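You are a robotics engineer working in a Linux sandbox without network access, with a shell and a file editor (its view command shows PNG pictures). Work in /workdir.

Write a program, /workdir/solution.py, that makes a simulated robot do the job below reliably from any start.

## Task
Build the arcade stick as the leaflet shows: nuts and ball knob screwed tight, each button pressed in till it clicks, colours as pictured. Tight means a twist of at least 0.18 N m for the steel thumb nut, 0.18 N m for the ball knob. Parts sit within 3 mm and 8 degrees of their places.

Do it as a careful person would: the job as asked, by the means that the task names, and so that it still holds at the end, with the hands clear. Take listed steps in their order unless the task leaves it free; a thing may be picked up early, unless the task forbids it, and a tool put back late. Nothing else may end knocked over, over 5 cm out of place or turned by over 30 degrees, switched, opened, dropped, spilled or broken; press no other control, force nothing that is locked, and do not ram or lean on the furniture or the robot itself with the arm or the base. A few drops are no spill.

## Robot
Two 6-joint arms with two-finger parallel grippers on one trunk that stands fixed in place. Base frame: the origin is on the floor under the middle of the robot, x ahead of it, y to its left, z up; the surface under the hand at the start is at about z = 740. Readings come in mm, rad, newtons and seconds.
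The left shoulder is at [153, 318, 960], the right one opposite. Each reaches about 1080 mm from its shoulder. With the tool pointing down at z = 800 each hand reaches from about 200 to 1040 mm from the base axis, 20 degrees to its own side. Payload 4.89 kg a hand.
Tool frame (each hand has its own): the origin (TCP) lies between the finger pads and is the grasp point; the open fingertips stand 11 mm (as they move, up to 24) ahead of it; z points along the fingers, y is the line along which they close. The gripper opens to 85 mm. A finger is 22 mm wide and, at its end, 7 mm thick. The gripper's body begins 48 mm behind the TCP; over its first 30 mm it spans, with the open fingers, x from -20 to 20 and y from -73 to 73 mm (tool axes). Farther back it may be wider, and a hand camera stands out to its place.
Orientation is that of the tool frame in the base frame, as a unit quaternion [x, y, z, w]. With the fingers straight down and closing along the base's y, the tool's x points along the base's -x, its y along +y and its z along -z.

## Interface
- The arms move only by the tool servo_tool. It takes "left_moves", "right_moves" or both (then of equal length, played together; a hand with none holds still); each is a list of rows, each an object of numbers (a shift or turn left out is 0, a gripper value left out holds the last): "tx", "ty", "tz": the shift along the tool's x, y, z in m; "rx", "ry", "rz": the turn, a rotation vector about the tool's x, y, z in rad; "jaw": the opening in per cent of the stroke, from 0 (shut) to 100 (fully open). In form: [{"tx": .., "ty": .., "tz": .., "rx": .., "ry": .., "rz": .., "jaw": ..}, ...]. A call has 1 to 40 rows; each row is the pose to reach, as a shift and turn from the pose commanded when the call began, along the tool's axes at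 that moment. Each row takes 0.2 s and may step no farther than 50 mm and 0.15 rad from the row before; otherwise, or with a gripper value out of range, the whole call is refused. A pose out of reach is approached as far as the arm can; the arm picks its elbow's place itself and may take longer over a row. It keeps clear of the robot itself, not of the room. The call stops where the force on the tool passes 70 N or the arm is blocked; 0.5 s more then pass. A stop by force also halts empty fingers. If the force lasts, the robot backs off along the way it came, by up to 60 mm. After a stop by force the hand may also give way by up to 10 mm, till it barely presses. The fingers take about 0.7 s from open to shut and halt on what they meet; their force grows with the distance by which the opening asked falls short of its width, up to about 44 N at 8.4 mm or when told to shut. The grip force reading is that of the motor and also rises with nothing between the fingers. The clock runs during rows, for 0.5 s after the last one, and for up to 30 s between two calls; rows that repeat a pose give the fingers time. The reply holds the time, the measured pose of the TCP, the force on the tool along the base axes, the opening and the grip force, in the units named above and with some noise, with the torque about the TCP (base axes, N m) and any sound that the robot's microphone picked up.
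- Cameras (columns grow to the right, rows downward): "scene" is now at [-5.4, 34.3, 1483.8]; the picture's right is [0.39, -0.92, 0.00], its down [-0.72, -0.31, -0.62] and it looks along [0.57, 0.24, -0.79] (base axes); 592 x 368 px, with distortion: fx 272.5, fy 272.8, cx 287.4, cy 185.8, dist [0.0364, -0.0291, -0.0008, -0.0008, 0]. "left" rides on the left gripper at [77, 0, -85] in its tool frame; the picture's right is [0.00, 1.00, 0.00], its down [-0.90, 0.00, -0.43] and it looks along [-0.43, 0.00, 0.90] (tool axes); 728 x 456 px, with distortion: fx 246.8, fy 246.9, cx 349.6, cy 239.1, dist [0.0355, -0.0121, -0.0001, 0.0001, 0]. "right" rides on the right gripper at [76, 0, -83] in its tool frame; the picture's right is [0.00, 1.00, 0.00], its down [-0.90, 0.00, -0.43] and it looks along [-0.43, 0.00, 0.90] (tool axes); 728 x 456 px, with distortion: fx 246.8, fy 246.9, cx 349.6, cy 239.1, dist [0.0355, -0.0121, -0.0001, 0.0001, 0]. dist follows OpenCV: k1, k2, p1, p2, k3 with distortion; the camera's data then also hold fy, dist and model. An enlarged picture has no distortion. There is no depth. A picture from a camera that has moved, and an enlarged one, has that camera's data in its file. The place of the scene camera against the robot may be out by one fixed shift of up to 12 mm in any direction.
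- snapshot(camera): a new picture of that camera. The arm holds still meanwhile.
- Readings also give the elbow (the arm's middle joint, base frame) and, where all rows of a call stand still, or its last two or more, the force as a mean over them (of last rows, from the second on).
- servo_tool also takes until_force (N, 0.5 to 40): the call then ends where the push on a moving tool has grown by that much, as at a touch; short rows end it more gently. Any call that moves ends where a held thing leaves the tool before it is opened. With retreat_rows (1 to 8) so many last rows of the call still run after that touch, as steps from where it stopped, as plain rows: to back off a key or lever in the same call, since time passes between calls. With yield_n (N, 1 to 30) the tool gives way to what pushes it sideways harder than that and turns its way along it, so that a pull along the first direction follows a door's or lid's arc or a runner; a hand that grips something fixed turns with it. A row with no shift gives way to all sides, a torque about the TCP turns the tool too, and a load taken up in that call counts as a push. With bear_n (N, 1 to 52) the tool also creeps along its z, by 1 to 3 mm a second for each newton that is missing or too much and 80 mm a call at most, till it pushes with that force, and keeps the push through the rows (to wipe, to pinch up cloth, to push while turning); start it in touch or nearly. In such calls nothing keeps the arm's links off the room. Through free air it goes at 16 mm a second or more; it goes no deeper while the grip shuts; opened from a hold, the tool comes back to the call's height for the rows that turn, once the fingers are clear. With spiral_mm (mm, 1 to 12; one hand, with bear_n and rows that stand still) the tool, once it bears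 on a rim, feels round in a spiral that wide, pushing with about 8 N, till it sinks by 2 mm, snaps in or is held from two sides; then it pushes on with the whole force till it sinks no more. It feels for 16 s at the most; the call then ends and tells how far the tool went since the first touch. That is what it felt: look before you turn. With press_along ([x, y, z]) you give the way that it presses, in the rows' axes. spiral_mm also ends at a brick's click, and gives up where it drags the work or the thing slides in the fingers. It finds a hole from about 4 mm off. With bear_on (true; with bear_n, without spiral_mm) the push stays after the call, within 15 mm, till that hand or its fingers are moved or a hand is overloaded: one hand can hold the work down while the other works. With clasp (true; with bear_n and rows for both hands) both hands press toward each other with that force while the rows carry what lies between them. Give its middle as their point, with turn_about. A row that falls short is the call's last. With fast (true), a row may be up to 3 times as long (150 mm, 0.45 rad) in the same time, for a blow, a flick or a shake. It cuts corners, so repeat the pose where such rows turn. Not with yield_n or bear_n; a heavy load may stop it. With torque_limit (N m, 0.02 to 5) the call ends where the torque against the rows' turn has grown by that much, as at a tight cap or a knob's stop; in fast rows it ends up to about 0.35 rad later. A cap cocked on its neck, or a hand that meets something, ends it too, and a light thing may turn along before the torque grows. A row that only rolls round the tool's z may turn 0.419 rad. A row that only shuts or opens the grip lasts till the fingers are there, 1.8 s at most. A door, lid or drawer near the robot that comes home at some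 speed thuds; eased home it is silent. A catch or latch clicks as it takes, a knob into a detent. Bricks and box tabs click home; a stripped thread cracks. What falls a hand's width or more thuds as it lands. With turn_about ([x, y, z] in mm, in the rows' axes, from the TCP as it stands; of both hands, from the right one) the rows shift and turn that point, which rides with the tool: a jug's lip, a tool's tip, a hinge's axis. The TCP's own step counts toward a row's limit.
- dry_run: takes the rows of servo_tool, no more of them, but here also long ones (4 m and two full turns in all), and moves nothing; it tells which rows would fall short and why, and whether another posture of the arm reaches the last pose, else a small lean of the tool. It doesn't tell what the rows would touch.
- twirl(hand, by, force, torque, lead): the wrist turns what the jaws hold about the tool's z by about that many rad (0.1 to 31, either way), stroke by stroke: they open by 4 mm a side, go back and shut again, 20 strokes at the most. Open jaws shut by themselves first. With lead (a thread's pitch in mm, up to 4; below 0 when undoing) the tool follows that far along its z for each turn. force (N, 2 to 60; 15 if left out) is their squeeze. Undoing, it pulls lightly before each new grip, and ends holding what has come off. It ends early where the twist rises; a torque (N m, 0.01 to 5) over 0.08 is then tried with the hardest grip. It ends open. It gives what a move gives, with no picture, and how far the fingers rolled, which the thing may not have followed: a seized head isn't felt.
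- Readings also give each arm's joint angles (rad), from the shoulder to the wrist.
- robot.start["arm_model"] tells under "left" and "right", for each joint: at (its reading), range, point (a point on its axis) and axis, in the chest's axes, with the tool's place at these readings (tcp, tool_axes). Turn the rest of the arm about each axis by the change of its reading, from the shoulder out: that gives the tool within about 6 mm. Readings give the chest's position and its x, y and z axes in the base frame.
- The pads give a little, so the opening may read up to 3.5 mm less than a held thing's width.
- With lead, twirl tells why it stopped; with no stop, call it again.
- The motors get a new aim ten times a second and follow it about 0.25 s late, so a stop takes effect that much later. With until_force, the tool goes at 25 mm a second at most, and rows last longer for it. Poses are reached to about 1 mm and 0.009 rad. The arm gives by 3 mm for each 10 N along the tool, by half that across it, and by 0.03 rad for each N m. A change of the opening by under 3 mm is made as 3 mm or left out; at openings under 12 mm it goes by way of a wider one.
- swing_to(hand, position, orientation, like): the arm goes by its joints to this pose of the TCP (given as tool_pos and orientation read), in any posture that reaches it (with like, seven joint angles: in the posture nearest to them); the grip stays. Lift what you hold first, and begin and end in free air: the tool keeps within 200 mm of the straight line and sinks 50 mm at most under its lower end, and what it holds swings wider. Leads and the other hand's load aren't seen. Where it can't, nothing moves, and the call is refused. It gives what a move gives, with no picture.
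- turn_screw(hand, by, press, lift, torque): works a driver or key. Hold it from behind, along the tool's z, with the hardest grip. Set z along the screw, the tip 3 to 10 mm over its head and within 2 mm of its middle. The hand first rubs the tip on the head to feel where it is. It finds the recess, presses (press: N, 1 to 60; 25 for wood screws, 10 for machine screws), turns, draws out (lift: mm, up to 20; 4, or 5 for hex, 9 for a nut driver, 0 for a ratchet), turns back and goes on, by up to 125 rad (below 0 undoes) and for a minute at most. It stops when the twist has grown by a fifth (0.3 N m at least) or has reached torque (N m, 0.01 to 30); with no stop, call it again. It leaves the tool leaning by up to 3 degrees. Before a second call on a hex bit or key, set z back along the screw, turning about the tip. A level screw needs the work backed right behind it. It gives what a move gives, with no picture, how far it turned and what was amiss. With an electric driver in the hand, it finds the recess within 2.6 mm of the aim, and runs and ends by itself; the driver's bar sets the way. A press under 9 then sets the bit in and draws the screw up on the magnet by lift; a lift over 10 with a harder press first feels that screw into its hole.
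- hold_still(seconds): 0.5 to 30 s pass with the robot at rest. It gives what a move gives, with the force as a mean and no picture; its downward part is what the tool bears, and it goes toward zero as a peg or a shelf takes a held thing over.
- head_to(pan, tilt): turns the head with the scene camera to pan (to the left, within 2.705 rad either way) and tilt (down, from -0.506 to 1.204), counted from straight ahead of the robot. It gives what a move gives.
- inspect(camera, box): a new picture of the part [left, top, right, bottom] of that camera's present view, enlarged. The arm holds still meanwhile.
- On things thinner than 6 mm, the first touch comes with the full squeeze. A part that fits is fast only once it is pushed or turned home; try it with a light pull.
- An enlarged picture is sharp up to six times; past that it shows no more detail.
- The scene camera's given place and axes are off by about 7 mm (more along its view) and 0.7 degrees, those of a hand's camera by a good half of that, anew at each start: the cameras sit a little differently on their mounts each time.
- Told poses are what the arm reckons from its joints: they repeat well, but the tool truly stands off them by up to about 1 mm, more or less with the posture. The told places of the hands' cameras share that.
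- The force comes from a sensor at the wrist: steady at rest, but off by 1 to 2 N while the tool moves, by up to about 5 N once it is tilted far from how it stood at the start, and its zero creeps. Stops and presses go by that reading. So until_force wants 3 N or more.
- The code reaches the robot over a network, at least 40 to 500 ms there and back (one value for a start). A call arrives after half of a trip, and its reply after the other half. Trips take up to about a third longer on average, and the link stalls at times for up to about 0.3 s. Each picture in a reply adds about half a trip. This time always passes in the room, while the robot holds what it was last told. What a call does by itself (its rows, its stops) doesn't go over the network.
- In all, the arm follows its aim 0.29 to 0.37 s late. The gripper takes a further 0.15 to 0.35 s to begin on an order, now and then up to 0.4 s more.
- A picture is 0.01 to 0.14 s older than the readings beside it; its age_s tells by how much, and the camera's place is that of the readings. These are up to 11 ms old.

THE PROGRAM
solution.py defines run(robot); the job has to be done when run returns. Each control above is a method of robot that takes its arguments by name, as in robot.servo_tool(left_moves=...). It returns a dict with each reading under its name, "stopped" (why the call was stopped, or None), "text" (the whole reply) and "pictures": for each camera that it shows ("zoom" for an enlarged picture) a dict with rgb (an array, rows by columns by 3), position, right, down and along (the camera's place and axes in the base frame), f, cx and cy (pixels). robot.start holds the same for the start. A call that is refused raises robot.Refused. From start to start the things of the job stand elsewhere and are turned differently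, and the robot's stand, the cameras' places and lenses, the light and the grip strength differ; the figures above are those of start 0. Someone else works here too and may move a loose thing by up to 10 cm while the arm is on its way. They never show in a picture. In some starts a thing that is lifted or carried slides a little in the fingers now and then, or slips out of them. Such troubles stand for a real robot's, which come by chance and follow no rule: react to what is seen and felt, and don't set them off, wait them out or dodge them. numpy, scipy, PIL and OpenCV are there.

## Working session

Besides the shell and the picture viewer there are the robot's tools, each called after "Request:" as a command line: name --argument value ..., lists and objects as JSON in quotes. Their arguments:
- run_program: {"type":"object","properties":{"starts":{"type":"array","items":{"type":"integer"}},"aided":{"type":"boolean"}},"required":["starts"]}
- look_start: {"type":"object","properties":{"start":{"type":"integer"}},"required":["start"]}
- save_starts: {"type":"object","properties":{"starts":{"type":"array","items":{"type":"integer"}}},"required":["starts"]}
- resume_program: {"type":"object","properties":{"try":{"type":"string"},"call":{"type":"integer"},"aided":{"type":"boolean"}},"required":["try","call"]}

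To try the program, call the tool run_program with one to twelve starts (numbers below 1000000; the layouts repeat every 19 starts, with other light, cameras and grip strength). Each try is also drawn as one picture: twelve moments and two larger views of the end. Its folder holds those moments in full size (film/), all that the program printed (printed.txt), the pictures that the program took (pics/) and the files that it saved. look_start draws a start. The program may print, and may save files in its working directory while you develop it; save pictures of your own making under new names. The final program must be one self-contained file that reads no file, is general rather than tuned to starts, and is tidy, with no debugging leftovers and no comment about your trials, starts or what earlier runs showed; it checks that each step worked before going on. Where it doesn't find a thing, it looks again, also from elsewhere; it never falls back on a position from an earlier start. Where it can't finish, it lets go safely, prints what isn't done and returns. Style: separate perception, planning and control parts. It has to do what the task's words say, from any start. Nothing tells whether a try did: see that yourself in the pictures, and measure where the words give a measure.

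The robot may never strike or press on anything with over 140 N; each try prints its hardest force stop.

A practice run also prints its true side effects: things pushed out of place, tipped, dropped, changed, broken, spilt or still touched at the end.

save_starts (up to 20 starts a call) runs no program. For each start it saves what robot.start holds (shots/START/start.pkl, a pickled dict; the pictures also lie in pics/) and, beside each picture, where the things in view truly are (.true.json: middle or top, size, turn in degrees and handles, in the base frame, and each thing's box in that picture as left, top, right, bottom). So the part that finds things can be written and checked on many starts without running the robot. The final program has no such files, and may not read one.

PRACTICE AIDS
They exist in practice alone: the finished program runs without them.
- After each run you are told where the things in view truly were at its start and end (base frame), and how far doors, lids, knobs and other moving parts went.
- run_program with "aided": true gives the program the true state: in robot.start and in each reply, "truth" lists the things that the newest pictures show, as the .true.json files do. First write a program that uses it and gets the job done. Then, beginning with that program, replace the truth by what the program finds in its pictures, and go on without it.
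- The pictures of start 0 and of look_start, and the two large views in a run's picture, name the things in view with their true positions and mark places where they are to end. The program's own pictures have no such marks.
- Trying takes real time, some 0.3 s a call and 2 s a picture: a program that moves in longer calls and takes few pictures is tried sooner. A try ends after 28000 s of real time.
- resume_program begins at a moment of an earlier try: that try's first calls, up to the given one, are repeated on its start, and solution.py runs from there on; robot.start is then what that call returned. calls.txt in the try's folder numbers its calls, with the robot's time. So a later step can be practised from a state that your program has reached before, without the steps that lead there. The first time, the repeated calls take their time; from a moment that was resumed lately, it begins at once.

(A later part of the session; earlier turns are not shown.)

```bash
cd /workdir && cat src/30_plan.py
```

```text
# ======================================================================================================================
# Planning: what the arm can reach, what is in its way, and the poses to look, take and put from
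# ======================================================================================================================

DOWN = np.diag([-1.0, 1.0, -1.0])
CAMERA = np.array([77.0, 0, -85])
LOOK = np.array([-np.sin(8 * DEG), 0, np.cos(8 * DEG)])
APPROACH, RELEASE, STRAY, STEEPEST = 50.0, 6.0, 2.0, 62 * DEG


def tool_axes(yaw, lean=np.zeros(3)):
    """Fingers down, the camera on the side away from yaw, and then leant by a rotation vector."""
    return turn(lean) @ turn(UP * yaw) @ DOWN


def yaw_and_lean(tool):
    lean = swing(-UP, tool[:3, 2])
    return yaw_of(turn(-lean) @ tool[:3, :3] @ DOWN), lean


def leg(start, goal, long_way=False, step=45.0, turn_step=0.125):
    """Evenly spaced poses from just after start up to goal."""
    (yaw0, lean0), (yaw1, lean1) = yaw_and_lean(start), yaw_and_lean(goal)
    spin = wrapped(yaw1 - yaw0)
    spin -= long_way * np.sign(spin) * 2 * np.pi
    shift = goal[:3, 3] - start[:3, 3]
    count = int(max(1, np.ceil(norm(shift) / step), np.ceil((abs(spin) + norm(lean1 - lean0)) / turn_step)))
    return [pose(start[:3, 3] + shift * s, tool_axes(yaw0 + spin * s, lean0 + (lean1 - lean0) * s)) for s in np.arange(1, count + 1) / count]


@lru_cache(maxsize=200)
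def hand_points(opening):
    """Points on the hand in the tool frame, and the room that each of them needs."""
    fingers = np.vstack([box_surface(low, high, 6 if i < 4 else 10) for i, (low, high) in enumerate(finger_boxes(opening))])
    bulk = np.vstack([box_surface(low, high, 20) for low, high in (
        ((-20, -73, -100), (20, 73, -42)), ((-55, -17, -120), (-30, 17, -83)), ((30, -15, -115), (97, 15, -83)))])
    return np.vstack([fingers, bulk]), np.concatenate([np.zeros(len(fingers)), np.full(len(bulk), 5.0)])


@lru_cache(maxsize=None)
def ways_to_hold(kind, hold, put_tilt):
    """The ways the pads can hold a part and still put it down at that tilt or, with None, fit it.

    For each attitude of the part in the fingers: the prices of the spots on the pads, and the part's poses in the tool frame.
    """
    tip, (points, needs), ways = fingertip(hold.width), hand_points(hold.width), []
    side = UP * np.linspace(-hold.span, hold.span, 7)[:, None]
    if hold.endwise:
        attitudes = [(turn(EX * 90 * DEG), 0.0)] * (put_tilt == side_tilt(kind))
    elif put_tilt is None:
        attitudes = [(DOWN, 0.0)]
    else:
        attitudes = [(turn(EY * pitch * DEG) @ DOWN, (pitch - np.copysign(put_tilt, pitch)) * DEG) for pitch in range(-180, 181, 10)]
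    for rotation, lean in (attitude for attitude in attitudes if abs(attitude[1]) < STEEPEST):
        up, spots = turn(EY * lean) @ -UP, []
        for share, aside in ((share, aside) for share in np.linspace(1, -0.2, 7) for aside in (range(-8, 9, 2) if rotation[0, 2] else (0,))):
            contact = np.array([aside, 0, tip - share * hold.depth])
            frame = pose(contact - rotation[:, 2] * hold.height, rotation)
            x, _, z = (contact + side @ rotation.T).T
            inset = np.sort(np.clip(np.minimum(11 - abs(x), tip - z), 0, 4.5))[-3:].mean()
            footroom = 9 if put_tilt is None else (points @ up - needs).min() - (apply(frame, kind.shape.hull) @ up).min()
            if inset > 1.1 and footroom > 0.25:
                price = 0.5 * (4.5 - inset) + 0.3 * (1 - share) + 0.03 * abs(aside) + 0.4 * max(1 - footroom / 2, 0)
                spots.append((price + 3 * (1 - np.cos(lean)) + 0.5 * hold.endwise, frame))
        if spots:
            ways.append([np.array(column) for column in zip(*spots)])
    return ways


def side_tilt(kind):
    """The tilt in degrees at which a part lies on its side."""
    return next((tilt for tilt in stable_tilts(kind) if 80 < tilt < 100), 90)


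def better_tilts(thing):
    """The tilts to put a part down at, in groups from the most to the least helpful. From near them it tips into place by itself."""
    kind, tilt = thing.kind, thing.tilt / DEG
    on_side = (side_tilt(kind),) + (104,) * (tilt > 115 and kind is not BALL)
    return [(0, 15)] * (tilt < 125) + [on_side] * (tilt > 40 and kind is not WASHER) + [(180,)] * (tilt > 170)


class Kinematics:
    """An arm whose shoulder turns about the vertical and carries a plane two-link chain with an offset wrist."""

    ELBOW_RANGE, TWIST_LIMIT = (0.25, 2.83), 2.97
    RADII = np.array([40, 44, 46, 48, 46, 46, 52, 48, 52, 50, 48, 48, 48, 50, 52, 70, 70]) + 12.0

    def __init__(self, model, chest):
        points, axes = np.array(model["point"]) + chest, np.array(model["axis"])
        self.shoulder = points[0]
        self.upper_offset, self.fore_offset, self.hand_offset = (points[[1, 4, 5]] - self.shoulder) @ axes[1]
        self.upper, self.fore = norm(np.cross(points[3] - points[1], axes[1])), norm(points[4] - points[3])
        self.link = (points[6] - points[5]) @ axes[5]
        self.hand = (np.array(model["tcp"]) + chest - points[5]) @ -axes[6]

    def solve(self, tools, margin=0.0):
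        """For each tool pose: whether it is in reach, the last joint's angle, and the centres of spheres that cover the arm."""
        tcp, x, y, z = (tools[:, :3, i] for i in (3, 0, 1, 2))
        hub = tcp - self.hand * z
        out = hub - self.shoulder
        bearing = np.arctan2(out[:, 1], out[:, 0]) - np.arcsin(np.clip(self.hand_offset / norm(out[:, :2]), -1, 1))
        ahead = np.stack([np.cos(bearing), np.sin(bearing), 0 * bearing], 1)
        side = np.cross(UP, ahead)
        link = unit(np.cross(z, side))
        inner = hub - self.link * link
        reach, rise = ((inner - self.shoulder) * ahead).sum(1), inner[:, 2] - self.shoulder[2]
        bend = np.arccos(np.clip((reach ** 2 + rise ** 2 - self.upper ** 2 - self.fore ** 2) / (2 * self.upper * self.fore), -1, 1))
        lift = np.arctan2(reach, rise) - np.arctan2(self.fore * np.sin(bend), self.upper + self.fore * np.cos(bend))
        twist = np.arctan2(-(y * link).sum(1), -(x * link).sum(1))
        elbow = self.shoulder + self.upper * (np.sin(lift)[:, None] * ahead + np.cos(lift)[:, None] * UP) + self.fore_offset * side
        wrist = inner + (self.fore_offset - self.hand_offset) * side
        forearm = [wrist + (elbow - wrist) * share for share in (0.15, 0.3, 0.45, 0.6, 0.8)]
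        centres = np.stack([tcp - z * back for back in (115, 150, 190, 242, 280)]
                           + [(hub + inner) / 2, inner, (inner + wrist) / 2, wrist, wrist + 25 * side] + forearm
                           + [elbow, elbow + (self.upper_offset - self.fore_offset) * side], 1)
        ends = np.stack([tcp + 85 * x - 99 * z, tcp - 60 * z, tcp], 1)
        folded = (norm(ends[:, :, None] - centres[:, None, 8:]) - self.RADII[8:] < np.array([[20], [60], [40]]) + 60 * margin).any((1, 2))
        folded |= (bend > self.ELBOW_RANGE[1] - margin) | (norm((tcp - self.shoulder)[:, :2]) < 245 + 100 * margin)
        reached = ((bend > self.ELBOW_RANGE[0] + margin) & (abs(twist) < self.TWIST_LIMIT - margin)
                   & (reach > 50 + 200 * margin) & (abs((z * side).sum(1)) < 0.94 - margin / 2) & (z[:, 2] < -0.25) & ~folded)
        return reached, twist, centres


class Room:
    """What stands on and around the table. The fixed things are measured from the middle of the board."""

    WALL_AHEAD, WALL_LEFT = 380.0, 580.0
    SILL, CLUTTER, LIP = ((330, -410, 810), (500, 320, 870)), ((-400, -1500, 700), (400, -570, 800)), ((-412, -1500, 700), (-396, 600, 755))
    LEAFLET_FOOT, LEAFLET_DEPTH, LEAFLET_TOP = (172.0, 0, -7.5), 165.0, 262.0
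    GROUND_GIVE = 1.5

    def __init__(self, board, case):
        self.board, self.case = board, case
        self.leaflet, self.leaflet_doubt = board @ pose(self.LEAFLET_FOOT), np.array([25.0, 100.0])
        self.loose, self.fitted = [], []

    def on_board(self, points):
        """The points as measured from the middle of the board, with their true heights."""
        return apply(inverse(self.board), points) + UP * self.board[2, 3]

    def ground(self, points):
        local = self.on_board(points)
        return np.where((abs(local[..., :2]) < BOARD.box[1, :2]).all(-1), BOARD_Z, TABLE_Z)

    def on_panel(self, point):
        local = apply(inverse(self.case), point)
        return bool(box_distance(local[:2], *CASE.box[:, :2]) < 4 and local[2] > -15)

    def ground_distance(self, points):
        return np.minimum(points[..., 2] - TABLE_Z, box_distance(apply(inverse(self.board), points), BOARD.box[0] - 50 * UP, BOARD.box[1]))

    def leaflet_distance(self, points):
        x, y, z = np.moveaxis(apply(inverse(self.leaflet), points), -1, 0)
        face = (x + self.leaflet_doubt[0]) * SHEET_ON_FOOT[0, 2] + z * SHEET_ON_FOOT[2, 2]
        return np.max([face, abs(y) - SHEET.box[1, 1] - self.leaflet_doubt[1], z - self.LEAFLET_TOP], 0)

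    def leaflet_points(self):
        """Points that fill the space of the leaflet and its prop."""
        slope = SHEET_ON_FOOT[0, 0] / SHEET_ON_FOOT[2, 0]
        return apply(self.leaflet, [(x, y, z) for z in np.linspace(-5, self.LEAFLET_TOP, 12) for x in (slope * z, self.LEAFLET_DEPTH)
                                    for y in np.linspace(-1, 1, 9) * SHEET.box[1, 1]])

    def case_solids(self):
        return ([(CASE, self.case)] + [(STUD, self.case @ pose((*stud, 0))) for stud in STUDS]
                + [(place.kind.shape, self.case @ place.frame) for place in self.fitted])

    def distance(self, points, ignore=None, horizon=30.0, ground=True):
        """How far each point is from the nearest solid, up to a horizon."""
        flat = points.reshape(-1, 3)
        local = self.on_board(flat)
        gaps = np.min([self.leaflet_distance(flat), self.WALL_AHEAD - local[:, 0], self.WALL_LEFT - local[:, 1]]
                      + [box_distance(local, *box) for box in (self.SILL, self.CLUTTER, self.LIP)]
                      + [self.ground_distance(flat) + self.GROUND_GIVE] * ground, 0)
        low = np.flatnonzero(flat[:, 2] < self.case[2, 3] + 80 + horizon)
        for shape, frame in self.case_solids() + [(t.kind.shape, t.frame) for t in self.loose if t is not ignore]:
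            near = low[norm(flat[low] - frame[:3, 3]) < np.hypot(shape.radius, shape.height) + horizon]
            if len(near):
                gaps[near] = np.minimum(gaps[near], shape.distance(apply(inverse(frame), flat[near])))
        return np.minimum(gaps, horizon).reshape(points.shape[:-1])

    def screen(self):
        """The case as something that blocks the view."""
        return self.case, CASE.box - [15 * UP, UP]

    def hides(self, points, eye):
        frame, box = self.screen()
        return behind_box(apply(inverse(frame), points), apply(inverse(frame), eye), *box)


@dataclass
class Grip:
    """A way to take a part: the tool's pose and the opening on the way there, and the tilt to put it down at if it cannot be fitted so."""
    tool: np.ndarray
    hold: Hold
    opening: float
    cost: float
    put_tilt: float = None


class Planner:
    """Chooses poses and paths for the working arm."""

    def __init__(self, kinematics, room):
        self.kinematics, self.room, self.misses = kinematics, room, []

    def clearance(self, tools, opening, load=None, ignore=None, margin=0.12):
        """For each tool pose the least gap between the room and the arm with what it holds; minus infinity out of reach."""
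        tools = np.asarray(tools)
        reached, _, centres = self.kinematics.solve(tools, margin)
        gaps = np.full(len(tools), -np.inf)
        points, needs = hand_points(opening)
        if load is not None:
            points, needs = np.vstack([points, apply(load.frame, load.kind.shape.hull)]), np.pad(needs, (0, len(load.kind.shape.hull)))
        if reached.any():
            world = points @ tools[reached, :3, :3].transpose(0, 2, 1) + tools[reached, None, :3, 3]
            gaps[reached] = np.minimum((self.room.distance(world, ignore) - needs).min(1),
                                       (self.room.distance(centres[reached], ignore, 110) - self.kinematics.RADII).min(1))
        return gaps

    def effort(self, start, tools):
        """A rough measure of the time from one pose to others, with a fine for poses like those that the hand failed to get to."""
        tools = np.asarray(tools)
        twists = self.kinematics.solve(np.concatenate([[start], tools]))[1]
        fines = sum(2.0 * (norm(tools[:, :3, 3] - miss[:3, 3]) < 70) * ((tools[:, :3, :3] * miss[:3, :3]).sum((1, 2)) > 2.8) for miss in self.misses)
        return norm(tools[:, :3, 3] - start[:3, 3]) / 2000 + abs(twists[1:] - twists[0]) / 12 + fines

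    def ways_over(self, start, goal):
        """Lists of stops that lead from start to goal, ever higher."""
        yield [start, goal]
        top, centre = max(start[2, 3], goal[2, 3]), self.kinematics.shoulder + 430 * EX
        for rise, pull in ((0, 0), (30, 0), (70, 0), (130, 0), (70, 120), (150, 120), (230, 0), (230, 200)):
            yield [start] + [shifted(end, UP * (top + rise - end[2, 3]) + pull * unit((centre - end[:3, 3]) * [1, 1, 0])) for end in (start, goal)] + [goal]

    def ways_round(self, start, goal, load):
        """Lists of stops that carry a part low around the case and in over a near edge, so that it keeps away from the open holes."""
        case, half = self.room.case, CASE.box[1, :2] + load.kind.shape.radius + 30
        first, last = (apply(inverse(case) @ end, load.middle)[:2] for end in (start, goal))
        corners = half * np.array([(1, 1), (-1, 1), (-1, -1), (1, -1)])
        rounds = [[]] + [[corner] for corner in corners] + [[corners[i], corners[(i + way) % 4]] for i in range(4) for way in (1, -1)]
        doors = [np.where(np.arange(2) == axis, side * half, last) for axis in (0, 1) for side in (-1, 1)]
        paths = [np.array([first, *via, door]) for door in doors for via in rounds]
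        paths = [path for path in paths if all(box_distance(np.linspace(a, b, 30)[3:], -half, half).min() > min(-15, box_distance(a, -half, half))
                                               for a, b in zip(path, path[1:]))]
        for path in sorted(paths, key=lambda path: norm(np.diff(path, axis=0)).sum() + 6 * norm(path[-1] - last))[:4]:
            turning = np.argmax(norm(np.diff(path, axis=0)))
            low = [pose([*apply(case, [*point, 0])[:2], start[2, 3]], (start if i < turning else goal)[:3, :3]) for i, point in enumerate(path[1:])]
            yield [start, *low, shifted(low[-1], UP * max(goal[2, 3] - start[2, 3], 0)), goal]

    def route(self, start, goal, opening, load=None):
        """Poses that lead from start to goal, as low and as straight as the room allows."""
        ends = np.clip(self.clearance([start, goal], opening, load, margin=-0.1), -8, None)
        onto_panel = load is not None and self.room.on_panel(goal[:3, 3]) and not self.room.on_panel(start[:3, 3])
        for stops in [*(self.ways_round(start, goal, load) if onto_panel else ()), *self.ways_over(start, goal)]:
            for long_way in (False, True):
                legs = [(a, b, long_way and not np.allclose(a[:3, :3], b[:3, :3]))
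                        for a, b in zip(stops, stops[1:]) if not np.allclose(a, b, atol=1e-3)] or [(start, goal, False)]
                fine = np.array([p for a, b, way in legs for p in leg(a, b, way, 20)])
                reached, twists, _ = self.kinematics.solve(np.concatenate([[start], fine]))
                if not reached[1:].all() or (abs(np.diff(twists)) > 0.6).any():
                    continue
                wanted = np.min([np.full(len(fine), 16)] + [gap + 0.2 * norm(fine[:, :3, 3] - end[:3, 3]) for gap, end in zip(ends, (start, goal))], 0)
                if (self.clearance(fine, opening, load, margin=0) > wanted - 0.5).all():
                    return [p for a, b, way in legs for p in leg(a, b, way)]
        raise Trouble("there is no clear path for the hand")

    def viewpoint(self, start, target, distance, sight=UP, yaw=None, opening=60):
        """A tool pose whose camera sees the target from about that direction, and with about that yaw."""
        base = swing(UP, sight)
        leans = [np.zeros(3)] + [heading(a * np.pi / 4) * tilt * DEG for tilt in (13, 26, 40) for a in range(8)]
        yaws = np.arange(12) * np.pi / 6 + (yaw_and_lean(start)[0] if yaw is None else yaw)
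        rotations = np.array([turn(base) @ turn(lean) for lean in leans])[:, None] @ np.array([tool_axes(y) for y in yaws])
        rotations = rotations.reshape(-1, 3, 3)
        tools = np.array([pose(target - rotation @ (CAMERA + distance * LOOK), rotation) for rotation in rotations])
        costs = np.repeat(norm(np.array(leans)), len(yaws)) * 2 + self.effort(start, tools)
        if yaw is not None:
            costs += np.tile(abs(wrapped(yaws - yaw)), len(leans))
        for batch in np.array_split(np.argsort(costs), 10):
            for tool in tools[batch][self.clearance(tools[batch], opening) > 20]:
                if not self.room.hides(target[None], apply(tool, CAMERA))[0]:
                    return tool
        raise Trouble("there is no place to look from")

    def rough_grips(self, start, thing, put_tilt, least):
        """For each way to turn the hand, the spot on the pads that best keeps the fingertips that far off what lies around."""
        kind, axis = thing.kind, thing.frame[:3, 2]
        base = pose(thing.frame[:3, 3], turn(swing(UP, axis)) @ turn(UP * (np.arctan2(axis[1], axis[0]) if thing.tilt > DEG else yaw_of(thing.frame))))
        spins = np.array([base @ level((0, 0, 0), a * np.pi / 12) for a in range(24)])
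        for hold in kind.holds[:1] if put_tilt is None else kind.holds:
            tips = np.vstack([box_surface([*low[:2], high[2] - 8], high, 11) for low, high in finger_boxes(hold.width + 4)[:2]])
            for prices, frames in ways_to_hold(kind, hold, put_tilt):
                tools = spins[:, None] @ np.linalg.inv(frames)
                tools = tools[(tools[:, 0, 2, 2] < -np.cos(STEEPEST)) & self.kinematics.solve(tools[:, 0], 0.12)[0]]
                if len(tools):
                    gaps = self.room.distance(tips @ tools[..., :3, :3].swapaxes(-1, -2) + tools[..., None, :3, 3], thing).min(-1)
                    costs = prices + 1.5 * np.maximum(1 - gaps / 7, 0) + 99 * (gaps <= least)
                    efforts = self.effort(start, tools[:, 0]) + 3 * (1 + tools[:, 0, 2, 2])
                    yield from (Grip(tools[i, j], hold, hold.width, costs[i, j] + efforts[i], put_tilt)
                                for i, j in enumerate(costs.argmin(1)) if costs[i, j] < 99)

    def with_opening(self, grip, thing, least):
        """The grip with the opening that best gets the fingers down past the part and what lies around it, or None."""
        tight = self.clearance([grip.tool], grip.hold.width + 4, ignore=thing)[0]
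        if tight <= least or self.clearance([grip.tool], grip.hold.width + 4)[0] < 0:
            return None
        path = [along(grip.tool, -back) for back in (0, 10, 25, APPROACH)]
        strays = [shifted(grip.tool, STRAY * heading(yaw * DEG)) for yaw in range(0, 360, 90)]
        hidden = self.room.hides(thing.middle[None] - 8 * UP * (not self.room.on_panel(thing.middle)), apply(path[-1], CAMERA))[0]
        options = []
        for spare, price in ((16, 0), (8, 0.3), (4.5, 0.9)):
            gap, stray_gap = self.clearance(path + strays, grip.hold.width + spare, ignore=thing).reshape(2, -1).min(1)
            if gap > least:
                fine = 0.8 * (stray_gap <= least) + max(min(tight, 7) - gap, 0) / 5
                options.append(replace(grip, opening=grip.hold.width + spare, cost=grip.cost + price + hidden + fine))
                if stray_gap > least:
                    break
        return min(options, key=lambda option: option.cost, default=None)

    def grips(self, start, thing, put_tilts):
        """The best few ways to take a part that is to be put down at one of these tilts or, with None, to be fitted."""
        found, least = [], 0.1 + Room.GROUND_GIVE * (not self.room.on_panel(thing.middle))
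        options = [replace(grip, cost=grip.cost + 0.4 * rank) for rank, tilt in enumerate(put_tilts) for grip in self.rough_grips(start, thing, tilt, least)]
        for rough in sorted(options, key=lambda grip: grip.cost)[:500]:
            if len(found) >= 6 and rough.cost > found[5].cost:
                break
            grip = self.with_opening(rough, thing, least)
            if grip is not None:
                found = sorted(found + [grip], key=lambda grip: grip.cost)
        return found[:6]

    def pick(self, start, thing, place):
        """How to take a part: so that it can be fitted in its place at once, or else so that it can be put down in a better way."""
        if thing.tilt < (DEG if thing.kind is BALL else 30 * DEG):
            for grip in self.grips(start, thing, [None]):
                if self.seat(grip.tool, held(thing, grip.tool), grip.hold, place) is not None:
                    return grip
        for tilts in better_tilts(thing):
            for grip in self.grips(start, thing, tilts):
                if next(self.put_poses(grip.tool, gripped(thing, grip.tool, grip.hold), grip.hold, grip.put_tilt, thing), None) is not None:
                    return grip
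        raise Trouble(f"the {thing.kind.name} lies where the fingers cannot take it")

    def spots(self, kind, near, ignore):
        """Free level spots that are handy for the arm, the best first."""
        local = np.stack(np.meshgrid(np.arange(-260, 131, 20.0), np.arange(-440, 441, 20.0), [0.0]), -1).reshape(-1, 3)
        points = apply(self.room.board, local)
        points[:, 2] = self.room.ground(points)
        gaps = self.room.distance(points + 15 * UP, ignore, 160, ground=False) - kind.shape.radius
        steps = abs(box_distance(local[:, :2], *BOARD.box[:, :2])) - min(kind.shape.radius, 32)
        reach = norm((points - self.kinematics.shoulder)[:, :2])
        costs = np.maximum(abs(reach - 560) - 110, 0) / 150 + norm(points - near) / 600 - np.minimum(gaps, 90) / 60 - np.minimum(steps, 45) / 60
        return points[[i for i in np.argsort(costs) if gaps[i] > 25 and steps[i] > 8]]

    def put_poses(self, start, load, hold, tilt, ignore=None, least=Room.GROUND_GIVE):
        """Tool poses that lay the held part on a free spot at that tilt, with that least gap to the hand, the best first."""
        rotations = np.array(lying([tilt], 12, range(0, 360, 15)))
        rotations = rotations[(rotations @ load.frame[:3, :3].T)[:, 2, 2] < -np.cos(STEEPEST + 8 * DEG)]
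        for spot in self.spots(load.kind, start[:3, 3], ignore)[:60:5] if len(rotations) else ():
            tools = np.array([laid(load.kind.shape, rotation, spot) for rotation in rotations]) @ inverse(load.frame)
            gaps = np.min([self.clearance(tools, hold.width, ignore=ignore)]
                          + [self.clearance([along(tool, -back) for tool in tools], hold.width + 14, ignore=ignore) for back in (0, APPROACH)], 0)
            order = np.argsort(self.effort(start, tools) + 3 * (1 + tools[:, 2, 2]) + np.clip(1 - gaps / 10, 0, 2))
            order = order[gaps[order] > least]
            headings = np.unique(rotations[order, :, 2].round(2) + 0.0, axis=0, return_index=True)[1]
            yield from tools[order[np.sort(headings)]]

    def is_handy(self, tool, load):
        """Whether a part that is let go from this pose can be taken on from there: on its side, it must point a way the hand can lean."""
        thing = Thing(load.kind, tool @ load.frame)
        if abs(thing.frame[2, 2]) > 0.7:
            return True
        spot = np.append(thing.middle[:2], self.room.ground(thing.middle))
        thing.frame = laid(load.kind.shape, turn(swing(UP, unit(thing.frame[:3, 2] * [1, 1, 0]))), spot)
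        return any(grip.cost < 3.5 for grip in self.grips(tool, thing, (0, 15)))

    def seat(self, start, load, hold, place, keep_yaw=False):
        """The tool pose that has the held part as deep in its place as the fingers can go, or None."""
        goal = self.room.case @ place.frame
        spins = np.array([0, np.pi]) if place.kind is LEVER else yaw_of(inverse(goal) @ start @ load.frame) + np.arange(24) * np.pi / 12
        tools = np.array([goal @ level((0, 0, 0), spin) @ inverse(load.frame) for spin in spins])
        if keep_yaw:
            tools = tools[[np.argmax(tools[:, :3, 0] @ start[:3, 0])]]
        rises = np.arange(0, place.caught - place.z - 1, 1.5)
        options = np.array([shifted(tool, goal[:3, 2] * rise) for tool in tools for rise in rises])
        above = self.clearance([shifted(tool, goal[:3, 2] * (place.entry - place.z + 25)) for tool in tools], hold.width, margin=0.12 * (not keep_yaw))
        gaps = np.minimum(self.clearance(options, hold.width + RELEASE, margin=0.12 * (not keep_yaw)), np.repeat(above, len(rises)))
        off_panel = norm(apply(inverse(self.room.case), options[:, :3, 3] + options[:, :3, 0] * CAMERA[0])[:, :2])
        costs = np.tile(rises, len(tools)) / 8 + 1.5 * np.clip(1 - gaps / 4, 0, 1) + self.effort(start, options) + off_panel / 300
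        return options[np.argmin(costs + 99 * (gaps < 1))] if gaps.max() >= 1 else None

    def around(self, start, place):
        """A tool pose that has the fingers around a part in its place."""
        hold = place.kind.holds[0]
        tool = self.seat(start, Thing(place.kind, ways_to_hold(place.kind, hold, None)[0][1][0]), hold, place)
        if tool is None:
            raise Trouble("the fingers cannot get to its place")
        return tool


def laid(shape, rotation, spot):
    """The pose of a shape that lies on level ground with its middle over that spot."""
    return pose(spot - rotation @ shape.middle - UP * ((shape.hull - shape.middle) @ rotation[2]).min(), rotation)


def held(thing, tool):
    """A part as it sits in the fingers."""
    return Thing(thing.kind, inverse(tool) @ thing.frame)


def gripped(thing, tool, hold):
    """A part as it sits in the fingers once the pads have centred and squared it."""
    frame = held(thing, tool).frame
    contact = apply(frame, UP * hold.height)
    if thing.kind is not BALL:
        frame = turned_about(frame, swing(frame[:3, 2], frame[:3, 2] * ([0, 1, 0] if hold.endwise else [1, 0, 1])), contact)
    return Thing(thing.kind, shifted(frame, -contact[1] * EY))
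```

```bash
cd /workdir && sed -n 111,228p runs/015_start39/log.txt | cut -c1-260
```

```text
[632 s c186 p45] ===== 4 dust washer
[634 s c188 p46] examine (<dust washer [669.6 618.9 765.4] t0 s0.91 tr0.00> [-0.  0.  1.])  -> (. (<dust washer [670.5 618.9 765.3] t0 s0.92 tr0.93>))  
[634 s c188 p46] locate (dust washer)  -> (<dust washer [670.5 618.9 765.3] t0 s0.92 tr0.93> .)  
[634 s c188 p46] pick ([644.6 579.3 898. ] <dust washer [670.5 618.9 765.3] t0 s0.92 tr0.93> <place dust washer -92.00 -5.00>)  -> <grip w40 o56 lean0 c0.1 putNone>  
[636 s c190 p47] second_look (<dust washer [670.5 618.9 765.3] t0 s0.92 tr0.93> .)  -> <dust washer [670.4 619.3 764.8] t0 s0.91 tr0.93>  
[636 s c190 p47] pick ([671.1 619.3 835. ] <dust washer [670.4 619.3 764.8] t0 s0.91 tr0.93> <place dust washer -92.00 -5.00>)  -> <grip w40 o56 lean0 c0.0 putNone>  
[642 s c193 p47] feel ([670.4 619.3 783.3] 5)  -> 0.71 at [670.4 619.9 782.9] F[0.3, -0.3, 0.6] w56.0   
[644 s c194 p47] closes_on (40 40)  -> True at [670.5 619.9 782.9] F[0.4, -0.2, 1.1] w40.0   
[645 s c195 p47] take (<dust washer [670.4 619.3 764.8] t0 s0.91 tr0.93> <grip w40 o56 lean0 c0.0 putNone>)  -> None  
[645 s c195 p47] PRINT CHAOS drop 4 dust washer carry [632.7, 598.7, 823.3] 
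[649 s c196 p47] set_in (<place dust washer -92.00 -5.00>) RAISED Trouble('it has left the fingers')
[649 s c196 p47] PRINT dust washer: it has left the fingers
[650 s c197 p47] free_up ()  -> [632.7 598.3 805.1]  
[652 s c199 p48] track_case (.)  -> True [572.05, 373.72, 797.53] yaw 22.69 tilt 2.05 sup 0.97 
[652 s c199 p48] sits (<place dust washer -92.00 -5.00> [572.  373.7 797.5] .)  -> False sup 0.14 0.17 0.16 
[656 s c201 p49] track_case (.)  -> True [572.24, 374.11, 797.97] yaw 22.69 tilt 1.98 sup 0.97 
[656 s c201 p49] sits (<place dust washer -92.00 -5.00> [572.2 374.1 798. ] .)  -> False sup 0.15 0.12 0.10 
[656 s c201 p49] sees_in_place (<place dust washer -92.00 -5.00>)  -> False  
[658 s c203 p50] track_case (.)  -> True [572.14, 374.14, 797.81] yaw 22.69 tilt 2.06 sup 0.97 
[660 s c205 p51] track_case (.)  -> True [572.1, 374.41, 797.45] yaw 22.68 tilt 1.97 sup 0.92 
[660 s c205 p51] survey_panel (dust washer)  -> None lever0 thumb0 shaft0 dust 0 ball 1 white3 blue 2 red b2 yello2 green2 somet0 
[670 s c212 p54] survey ([-217.4   95.5] [102.6 415.5])  -> None lever0 thumb0 shaft0 dust 1 ball 1 white3 blue 2 red b2 yello2 green2 somet0 cpu 2.2
[670 s c212 p54] take_stock (<place dust washer -92.00 -5.00> None)  -> None  cpu 2.9
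[673 s c214 p55] examine (<dust washer [632.4 597.5 765.4] t0 s0.84 tr0.00> [-0.  0.  1.])  -> (. (<dust washer [632.7 597.8 753.5] t0 s0.94 tr0.84>))  
[673 s c214 p55] locate (dust washer)  -> (<dust washer [632.7 597.8 753.5] t0 s0.94 tr0.84> .)  
[673 s c214 p55] pick ([678.5 597.6 897.8] <dust washer [632.7 597.8 753.5] t0 s0.94 tr0.84> <place dust washer -92.00 -5.00>)  -> <grip w40 o56 lean0 c2.3 putNone>  
[675 s c216 p56] second_look (<dust washer [632.7 597.8 753.5] t0 s0.94 tr0.84> .)  -> <dust washer [632.7 597.7 753.4] t0 s0.94 tr0.84>  
[675 s c216 p56] pick ([632.7 598.1 825.1] <dust washer [632.7 597.7 753.4] t0 s0.94 tr0.84> <place dust washer -92.00 -5.00>)  -> <grip w40 o56 lean0 c2.3 putNone>  
[680 s c218 p56] feel ([632.7 597.7 774.4] 5)  -> 0.82 at [632.5 597.2 775. ] F[0.5, -0.6, 1.0] w56.0   
[682 s c219 p56] closes_on (40 40)  -> False at [632.2 597.2 777. ] F[-1.4, -0.9, 6.1] w35.2   
[684 s c220 p56] take (<dust washer [632.7 597.7 753.4] t0 s0.94 tr0.84> <grip w40 o56 lean0 c2.3 putNone>) RAISED Trouble('the fingers did not close on it as they should')
[684 s c220 p56] PRINT dust washer: the fingers did not close on it as they should
[687 s c221 p56] feel ([632.4 597.1 827. ] 20)  -> 2.31 at [632.6 597.  824.7] F[0.2, -0.1, 0.3] w56.0   
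[687 s c221 p56] free_up ()  -> None  
[687 s c221 p56] take_stock (<place dust washer -92.00 -5.00> None)  -> None  
[689 s c223 p57] examine (<dust washer [632.7 597.7 753.4] t0 s0.94 tr0.00> [ 0.2 -0.3  0.9])  -> (. (<dust washer [633.4 596.7 753.5] t0 s0.94 tr0.85>))  
[689 s c223 p57] locate (dust washer)  -> (<dust washer [633.4 596.7 753.5] t0 s0.94 tr0.85> .)  
[689 s c223 p57] pick ([703.3 539.7 860.6] <dust washer [633.4 596.7 753.5] t0 s0.94 tr0.85> <place dust washer -92.00 -5.00>)  -> <grip w40 o56 lean0 c2.4 putNone>  
[694 s c225 p58] second_look (<dust washer [633.4 596.7 753.5] t0 s0.94 tr0.85> .)  -> <dust washer [633.1 597.1 753.4] t0 s0.94 tr0.85>  
[694 s c225 p58] pick ([633.8 597.2 824.1] <dust washer [633.1 597.1 753.4] t0 s0.94 tr0.85> <place dust washer -92.00 -5.00>)  -> <grip w40 o56 lean0 c2.3 putNone>  
[699 s c227 p58] feel ([633.1 597.1 774.4] 5)  -> 0.61 at [633.4 597.2 774.9] F[0.1, -0.3, 0.4] w56.0   
[700 s c228 p58] closes_on (40 40)  -> True at [633.1 597.1 776.1] F[-2.4, -2.6, 11.8] w39.3 stopped in row 1 (left hand): the force on the tool passed its limit at 70 N (the readings  
[701 s c229 p58] take (<dust washer [633.1 597.1 753.4] t0 s0.94 tr0.85> <grip w40 o56 lean0 c2.3 putNone>)  -> None  
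[709 s c232 p59] fit_in_fingers (<dust washer [ 0.   0.  22.7] t180 s0.00 tr0.00> .)  -> <dust washer [-0.1 -0.  22.1] t178 s0.15 tr0.00>  
[709 s c233 p60] track_case (.)  -> True [572.24, 374.14, 797.74] yaw 22.67 tilt 1.99 sup 0.98 
[709 s c233 p60] lever_spot (.)  -> [-91.8  -5.1]  
[718 s c237 p60] feel ([488.9 334.7 825.5] 10) {'step': 1.5} -> 0.39 at [488.9 335.1 825.5] F[-0.3, -0.5, 0.6] w39.3   
[720 s c239 p60] set_in (<place dust washer -92.00 -5.00>)  -> <place dust washer -91.84 -5.14>  
[720 s c240 p61] sits (<place dust washer -91.84 -5.14> [572.2 374.1 797.7] .)  -> False sup 0.11 0.15 0.19 
[723 s c242 p62] track_case (.)  -> True [571.95, 374.08, 797.53] yaw 22.68 tilt 2.02 sup 0.97 
[723 s c242 p62] sits (<place dust washer -91.84 -5.14> [572.  374.1 797.5] .)  -> False sup 0.09 0.14 0.18 
[726 s c244 p63] track_case (.)  -> True [572.37, 374.08, 798.13] yaw 22.69 tilt 2.00 sup 0.98 
[726 s c244 p63] sits (<place dust washer -91.84 -5.14> [572.4 374.1 798.1] .)  -> False sup 0.13 0.12 0.08 
[726 s c244 p63] sees_in_place (<place dust washer -91.84 -5.14>)  -> False  
[726 s c244 p63] PRINT dust washer: it is not in its place
[726 s c244 p63] free_up ()  -> None  
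[729 s c246 p64] track_case (.)  -> True [572.09, 373.97, 797.71] yaw 22.69 tilt 1.95 sup 0.97 
[729 s c246 p64] sits (<place dust washer -91.84 -5.14> [572.1 374.  797.7] .)  -> False sup 0.10 0.13 0.17 
[732 s c248 p65] track_case (.)  -> True [572.22, 373.88, 797.91] yaw 22.70 tilt 1.97 sup 0.98 
[732 s c248 p65] sits (<place dust washer -91.84 -5.14> [572.2 373.9 797.9] .)  -> False sup 0.14 0.13 0.09 
[732 s c248 p65] sees_in_place (<place dust washer -91.84 -5.14>)  -> False  
[735 s c250 p66] track_case (.)  -> True [572.14, 374.18, 797.67] yaw 22.70 tilt 1.99 sup 0.96 
[737 s c252 p67] track_case (.)  -> True [572.09, 374.59, 797.32] yaw 22.67 tilt 1.93 sup 0.93 
[737 s c252 p67] survey_panel (dust washer)  -> None lever0 thumb0 shaft0 dust 0 ball 1 white3 blue 2 red b2 yello2 green2 somet0 
[748 s c260 p71] survey ([-359.3 -169.6] [-39.3 150.4])  -> None lever0 thumb0 shaft0 dust 1 ball 1 white3 blue 2 red b2 yello2 green2 somet0 cpu 2.2
[748 s c260 p71] take_stock (<place dust washer -92.00 -5.00> <place dust washer -91.84 -5.14>)  -> None  cpu 2.9
[752 s c262 p72] examine (<dust washer [631.9 596.4 753.4] t0 s0.87 tr0.00> [ 0.2 -0.3  0.9])  -> (. (<dust washer [633.7 596.6 753.5] t0 s0.93 tr0.84>))  
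[752 s c262 p72] locate (dust washer)  -> (<dust washer [633.7 596.6 753.5] t0 s0.93 tr0.84> .)  
[752 s c262 p72] pick ([703.1 538.5 859.6] <dust washer [633.7 596.6 753.5] t0 s0.93 tr0.84> <place dust washer -92.00 -5.00>)  -> <grip w40 o56 lean0 c2.4 putNone>  
[756 s c264 p73] second_look (<dust washer [633.7 596.6 753.5] t0 s0.93 tr0.84> .)  -> <dust washer [633.3 597.  753.4] t0 s0.93 tr0.84>  
[756 s c264 p73] pick ([633.4 596.9 825.2] <dust washer [633.3 597.  753.4] t0 s0.93 tr0.84> <place dust washer -92.00 -5.00>)  -> <grip w40 o56 lean0 c2.3 putNone>  
[761 s c266 p73] feel ([633.3 597.  774.4] 5)  -> 0.64 at [632.7 597.2 774.4] F[0.2, -0.3, 0.2] w56.0   
[763 s c267 p73] closes_on (40 40)  -> False at [632.7 596.7 776.9] F[-1.9, -1.7, 6.9] w35.2   
[765 s c268 p73] take (<dust washer [633.3 597.  753.4] t0 s0.93 tr0.84> <grip w40 o56 lean0 c2.3 putNone>) RAISED Trouble('the fingers did not close on it as they should')
[765 s c268 p73] PRINT dust washer: the fingers did not close on it as they should
[768 s c269 p73] feel ([632.8 596.6 827. ] 20)  -> 2.53 at [633.1 596.7 824.5] F[-0.3, -0.2, 0.3] w56.0   
[768 s c269 p73] free_up ()  -> None  
[768 s c269 p73] take_stock (<place dust washer -92.00 -5.00> None)  -> None  
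[770 s c271 p74] examine (<dust washer [633.3 597.  753.4] t0 s0.93 tr0.00> [0.  0.4 0.9])  -> (. (<dust washer [632.8 596.9 753.4] t0 s0.91 tr0.82>))  
[770 s c271 p74] locate (dust washer)  -> (<dust washer [632.8 596.9 753.4] t0 s0.91 tr0.82> .)  
[770 s c271 p74] pick ([679.2 671.9 863.4] <dust washer [632.8 596.9 753.4] t0 s0.91 tr0.82> <place dust washer -92.00 -5.00>)  -> <grip w40 o56 lean0 c2.4 putNone>  
[773 s c273 p75] second_look (<dust washer [632.8 596.9 753.4] t0 s0.91 tr0.82> .)  -> <dust washer [633.4 596.3 753.4] t0 s0.90 tr0.82>  
[773 s c273 p75] pick ([632.8 596.9 824.3] <dust washer [633.4 596.3 753.4] t0 s0.90 tr0.82> <place dust washer -92.00 -5.00>)  -> <grip w40 o56 lean0 c2.3 putNone>  
[778 s c275 p75] feel ([633.4 596.3 774.4] 5)  -> 0.71 at [634.1 596.3 774.4] F[-0.3, 0.1, 0.1] w56.0   
[781 s c276 p75] closes_on (40 40)  -> False at [634.1 596.1 776.5] F[-0.3, -0.3, 6.3] w36.0   
[783 s c277 p75] take (<dust washer [633.4 596.3 753.4] t0 s0.90 tr0.82> <grip w40 o56 lean0 c2.3 putNone>) RAISED Trouble('the fingers did not close on it as they should')
[783 s c277 p75] PRINT dust washer: the fingers did not close on it as they should
[786 s c278 p75] feel ([633.3 596.2 826.7] 20)  -> 2.25 at [633.8 596.2 824.5] F[0.0, 0.0, 0.5] w56.8   
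[786 s c278 p75] free_up ()  -> None  
[786 s c278 p75] take_stock (<place dust washer -92.00 -5.00> None)  -> None  
[788 s c280 p76] examine (<dust washer [633.4 596.3 753.4] t0 s0.90 tr0.00> [-0.4 -0.3  0.9])  -> (. (<dust washer [635.  594.7 753.3] t0 s0.88 tr0.79>))  cpu 1.0
[788 s c280 p76] locate (dust washer)  -> (<dust washer [635.  594.7 753.3] t0 s0.88 tr0.79> .)  cpu 1.0
[788 s c280 p76] pick ([605.3 600.2 891.3] <dust washer [635.  594.7 753.3] t0 s0.88 tr0.79> <place dust washer -92.00 -5.00>)  -> <grip w40 o56 lean0 c2.5 putNone>  
[794 s c282 p77] second_look (<dust washer [635.  594.7 753.3] t0 s0.88 tr0.79> .)  -> <dust washer [635.9 595.2 753.4] t0 s0.93 tr0.79>  
[794 s c282 p77] pick ([635.2 594.2 824.2] <dust washer [635.9 595.2 753.4] t0 s0.93 tr0.79> <place dust washer -92.00 -5.00>)  -> <grip w40 o56 lean0 c2.3 putNone>  
[799 s c284 p77] feel ([635.9 595.3 774.4] 5)  -> 0.46 at [635.9 595.1 774.8] F[0.9, -0.3, 1.0] w56.8   
[800 s c285 p77] closes_on (40 40)  -> False at [636.  595.1 777. ] F[-0.6, 0.3, 5.8] w34.8   
[802 s c286 p77] take (<dust washer [635.9 595.2 753.4] t0 s0.93 tr0.79> <grip w40 o56 lean0 c2.3 putNone>) RAISED Trouble('the fingers did not close on it as they should')
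[802 s c286 p77] PRINT dust washer: the fingers did not close on it as they should
[805 s c287 p77] feel ([636.2 595.3 827.2] 20)  -> 2.41 at [636.  595.3 824.8] F[-0.4, -0.5, 0.2] w56.4   
[805 s c287 p77] free_up ()  -> None  
[805 s c287 p77] take_stock (<place dust washer -92.00 -5.00> None)  -> None  
[807 s c289 p78] examine (<dust washer [635.9 595.2 753.4] t0 s0.93 tr0.00> [ 0.5 -0.1  0.9])  -> (. (<dust washer [636.8 593.8 753.3] t0 s0.92 tr0.83>))  
[807 s c289 p78] locate (dust washer)  -> (<dust washer [636.8 593.8 753.3] t0 s0.92 tr0.83> .)  
[807 s c289 p78] pick ([657.1 591.5 892.4] <dust washer [636.8 593.8 753.3] t0 s0.92 tr0.83> <place dust washer -92.00 -5.00>)  -> <grip w40 o56 lean0 c2.8 putNone>  
[819 s c293 p79] second_look (<dust washer [636.8 593.8 753.3] t0 s0.92 tr0.83> .)  -> <dust washer [636.4 593.8 753.4] t0 s0.92 tr0.83>  
[819 s c293 p79] pick ([636.6 593.7 825.3] <dust washer [636.4 593.8 753.4] t0 s0.92 tr0.83> <place dust washer -92.00 -5.00>)  -> <grip w40 o56 lean0 c2.3 putNone>  
[825 s c295 p79] feel ([636.4 593.8 774.4] 5)  -> 0.76 at [636.  593.2 774.1] F[-0.2, 0.4, 0.7] w56.4   
[826 s c296 p79] closes_on (40 40)  -> True at [635.9 593.1 774. ] F[-0.1, 0.1, 0.6] w38.7   
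[827 s c297 p79] take (<dust washer [636.4 593.8 753.4] t0 s0.92 tr0.83> <grip w40 o56 lean0 c2.3 putNone>)  -> None  
[831 s c299 p80] fit_in_fingers (<dust washer [ 0.9  0.  20.6] t180 s0.00 tr0.00> .)  -> <dust washer [ 0.9 -0.  22.2] t180 s0.87 tr0.00>  
[831 s c300 p81] track_case (.)  -> True [572.05, 373.96, 797.56] yaw 22.66 tilt 2.00 sup 0.98 
[831 s c300 p81] lever_spot (.)  -> [-91.8  -5.1]  
[840 s c304 p81] feel ([487.9 333.  825.4] 10) {'step': 1.5} -> 0.41 at [487.8 332.9 825. ] F[0.1, -0.3, 0.4] w38.7   
[843 s c306 p81] set_in (<place dust washer -92.00 -5.00>)  -> <place dust washer -91.81 -5.15>  
[843 s c307 p82] sits (<place dust washer -91.81 -5.15> [572.1 374.  797.6] .)  -> True sup 0.60 0.51 0.42 
[843 s c307 p82] sees_in_place (<place dust washer -91.81 -5.15>)  -> True  
[843 s c307 p82] ===== 5 ball knob
```

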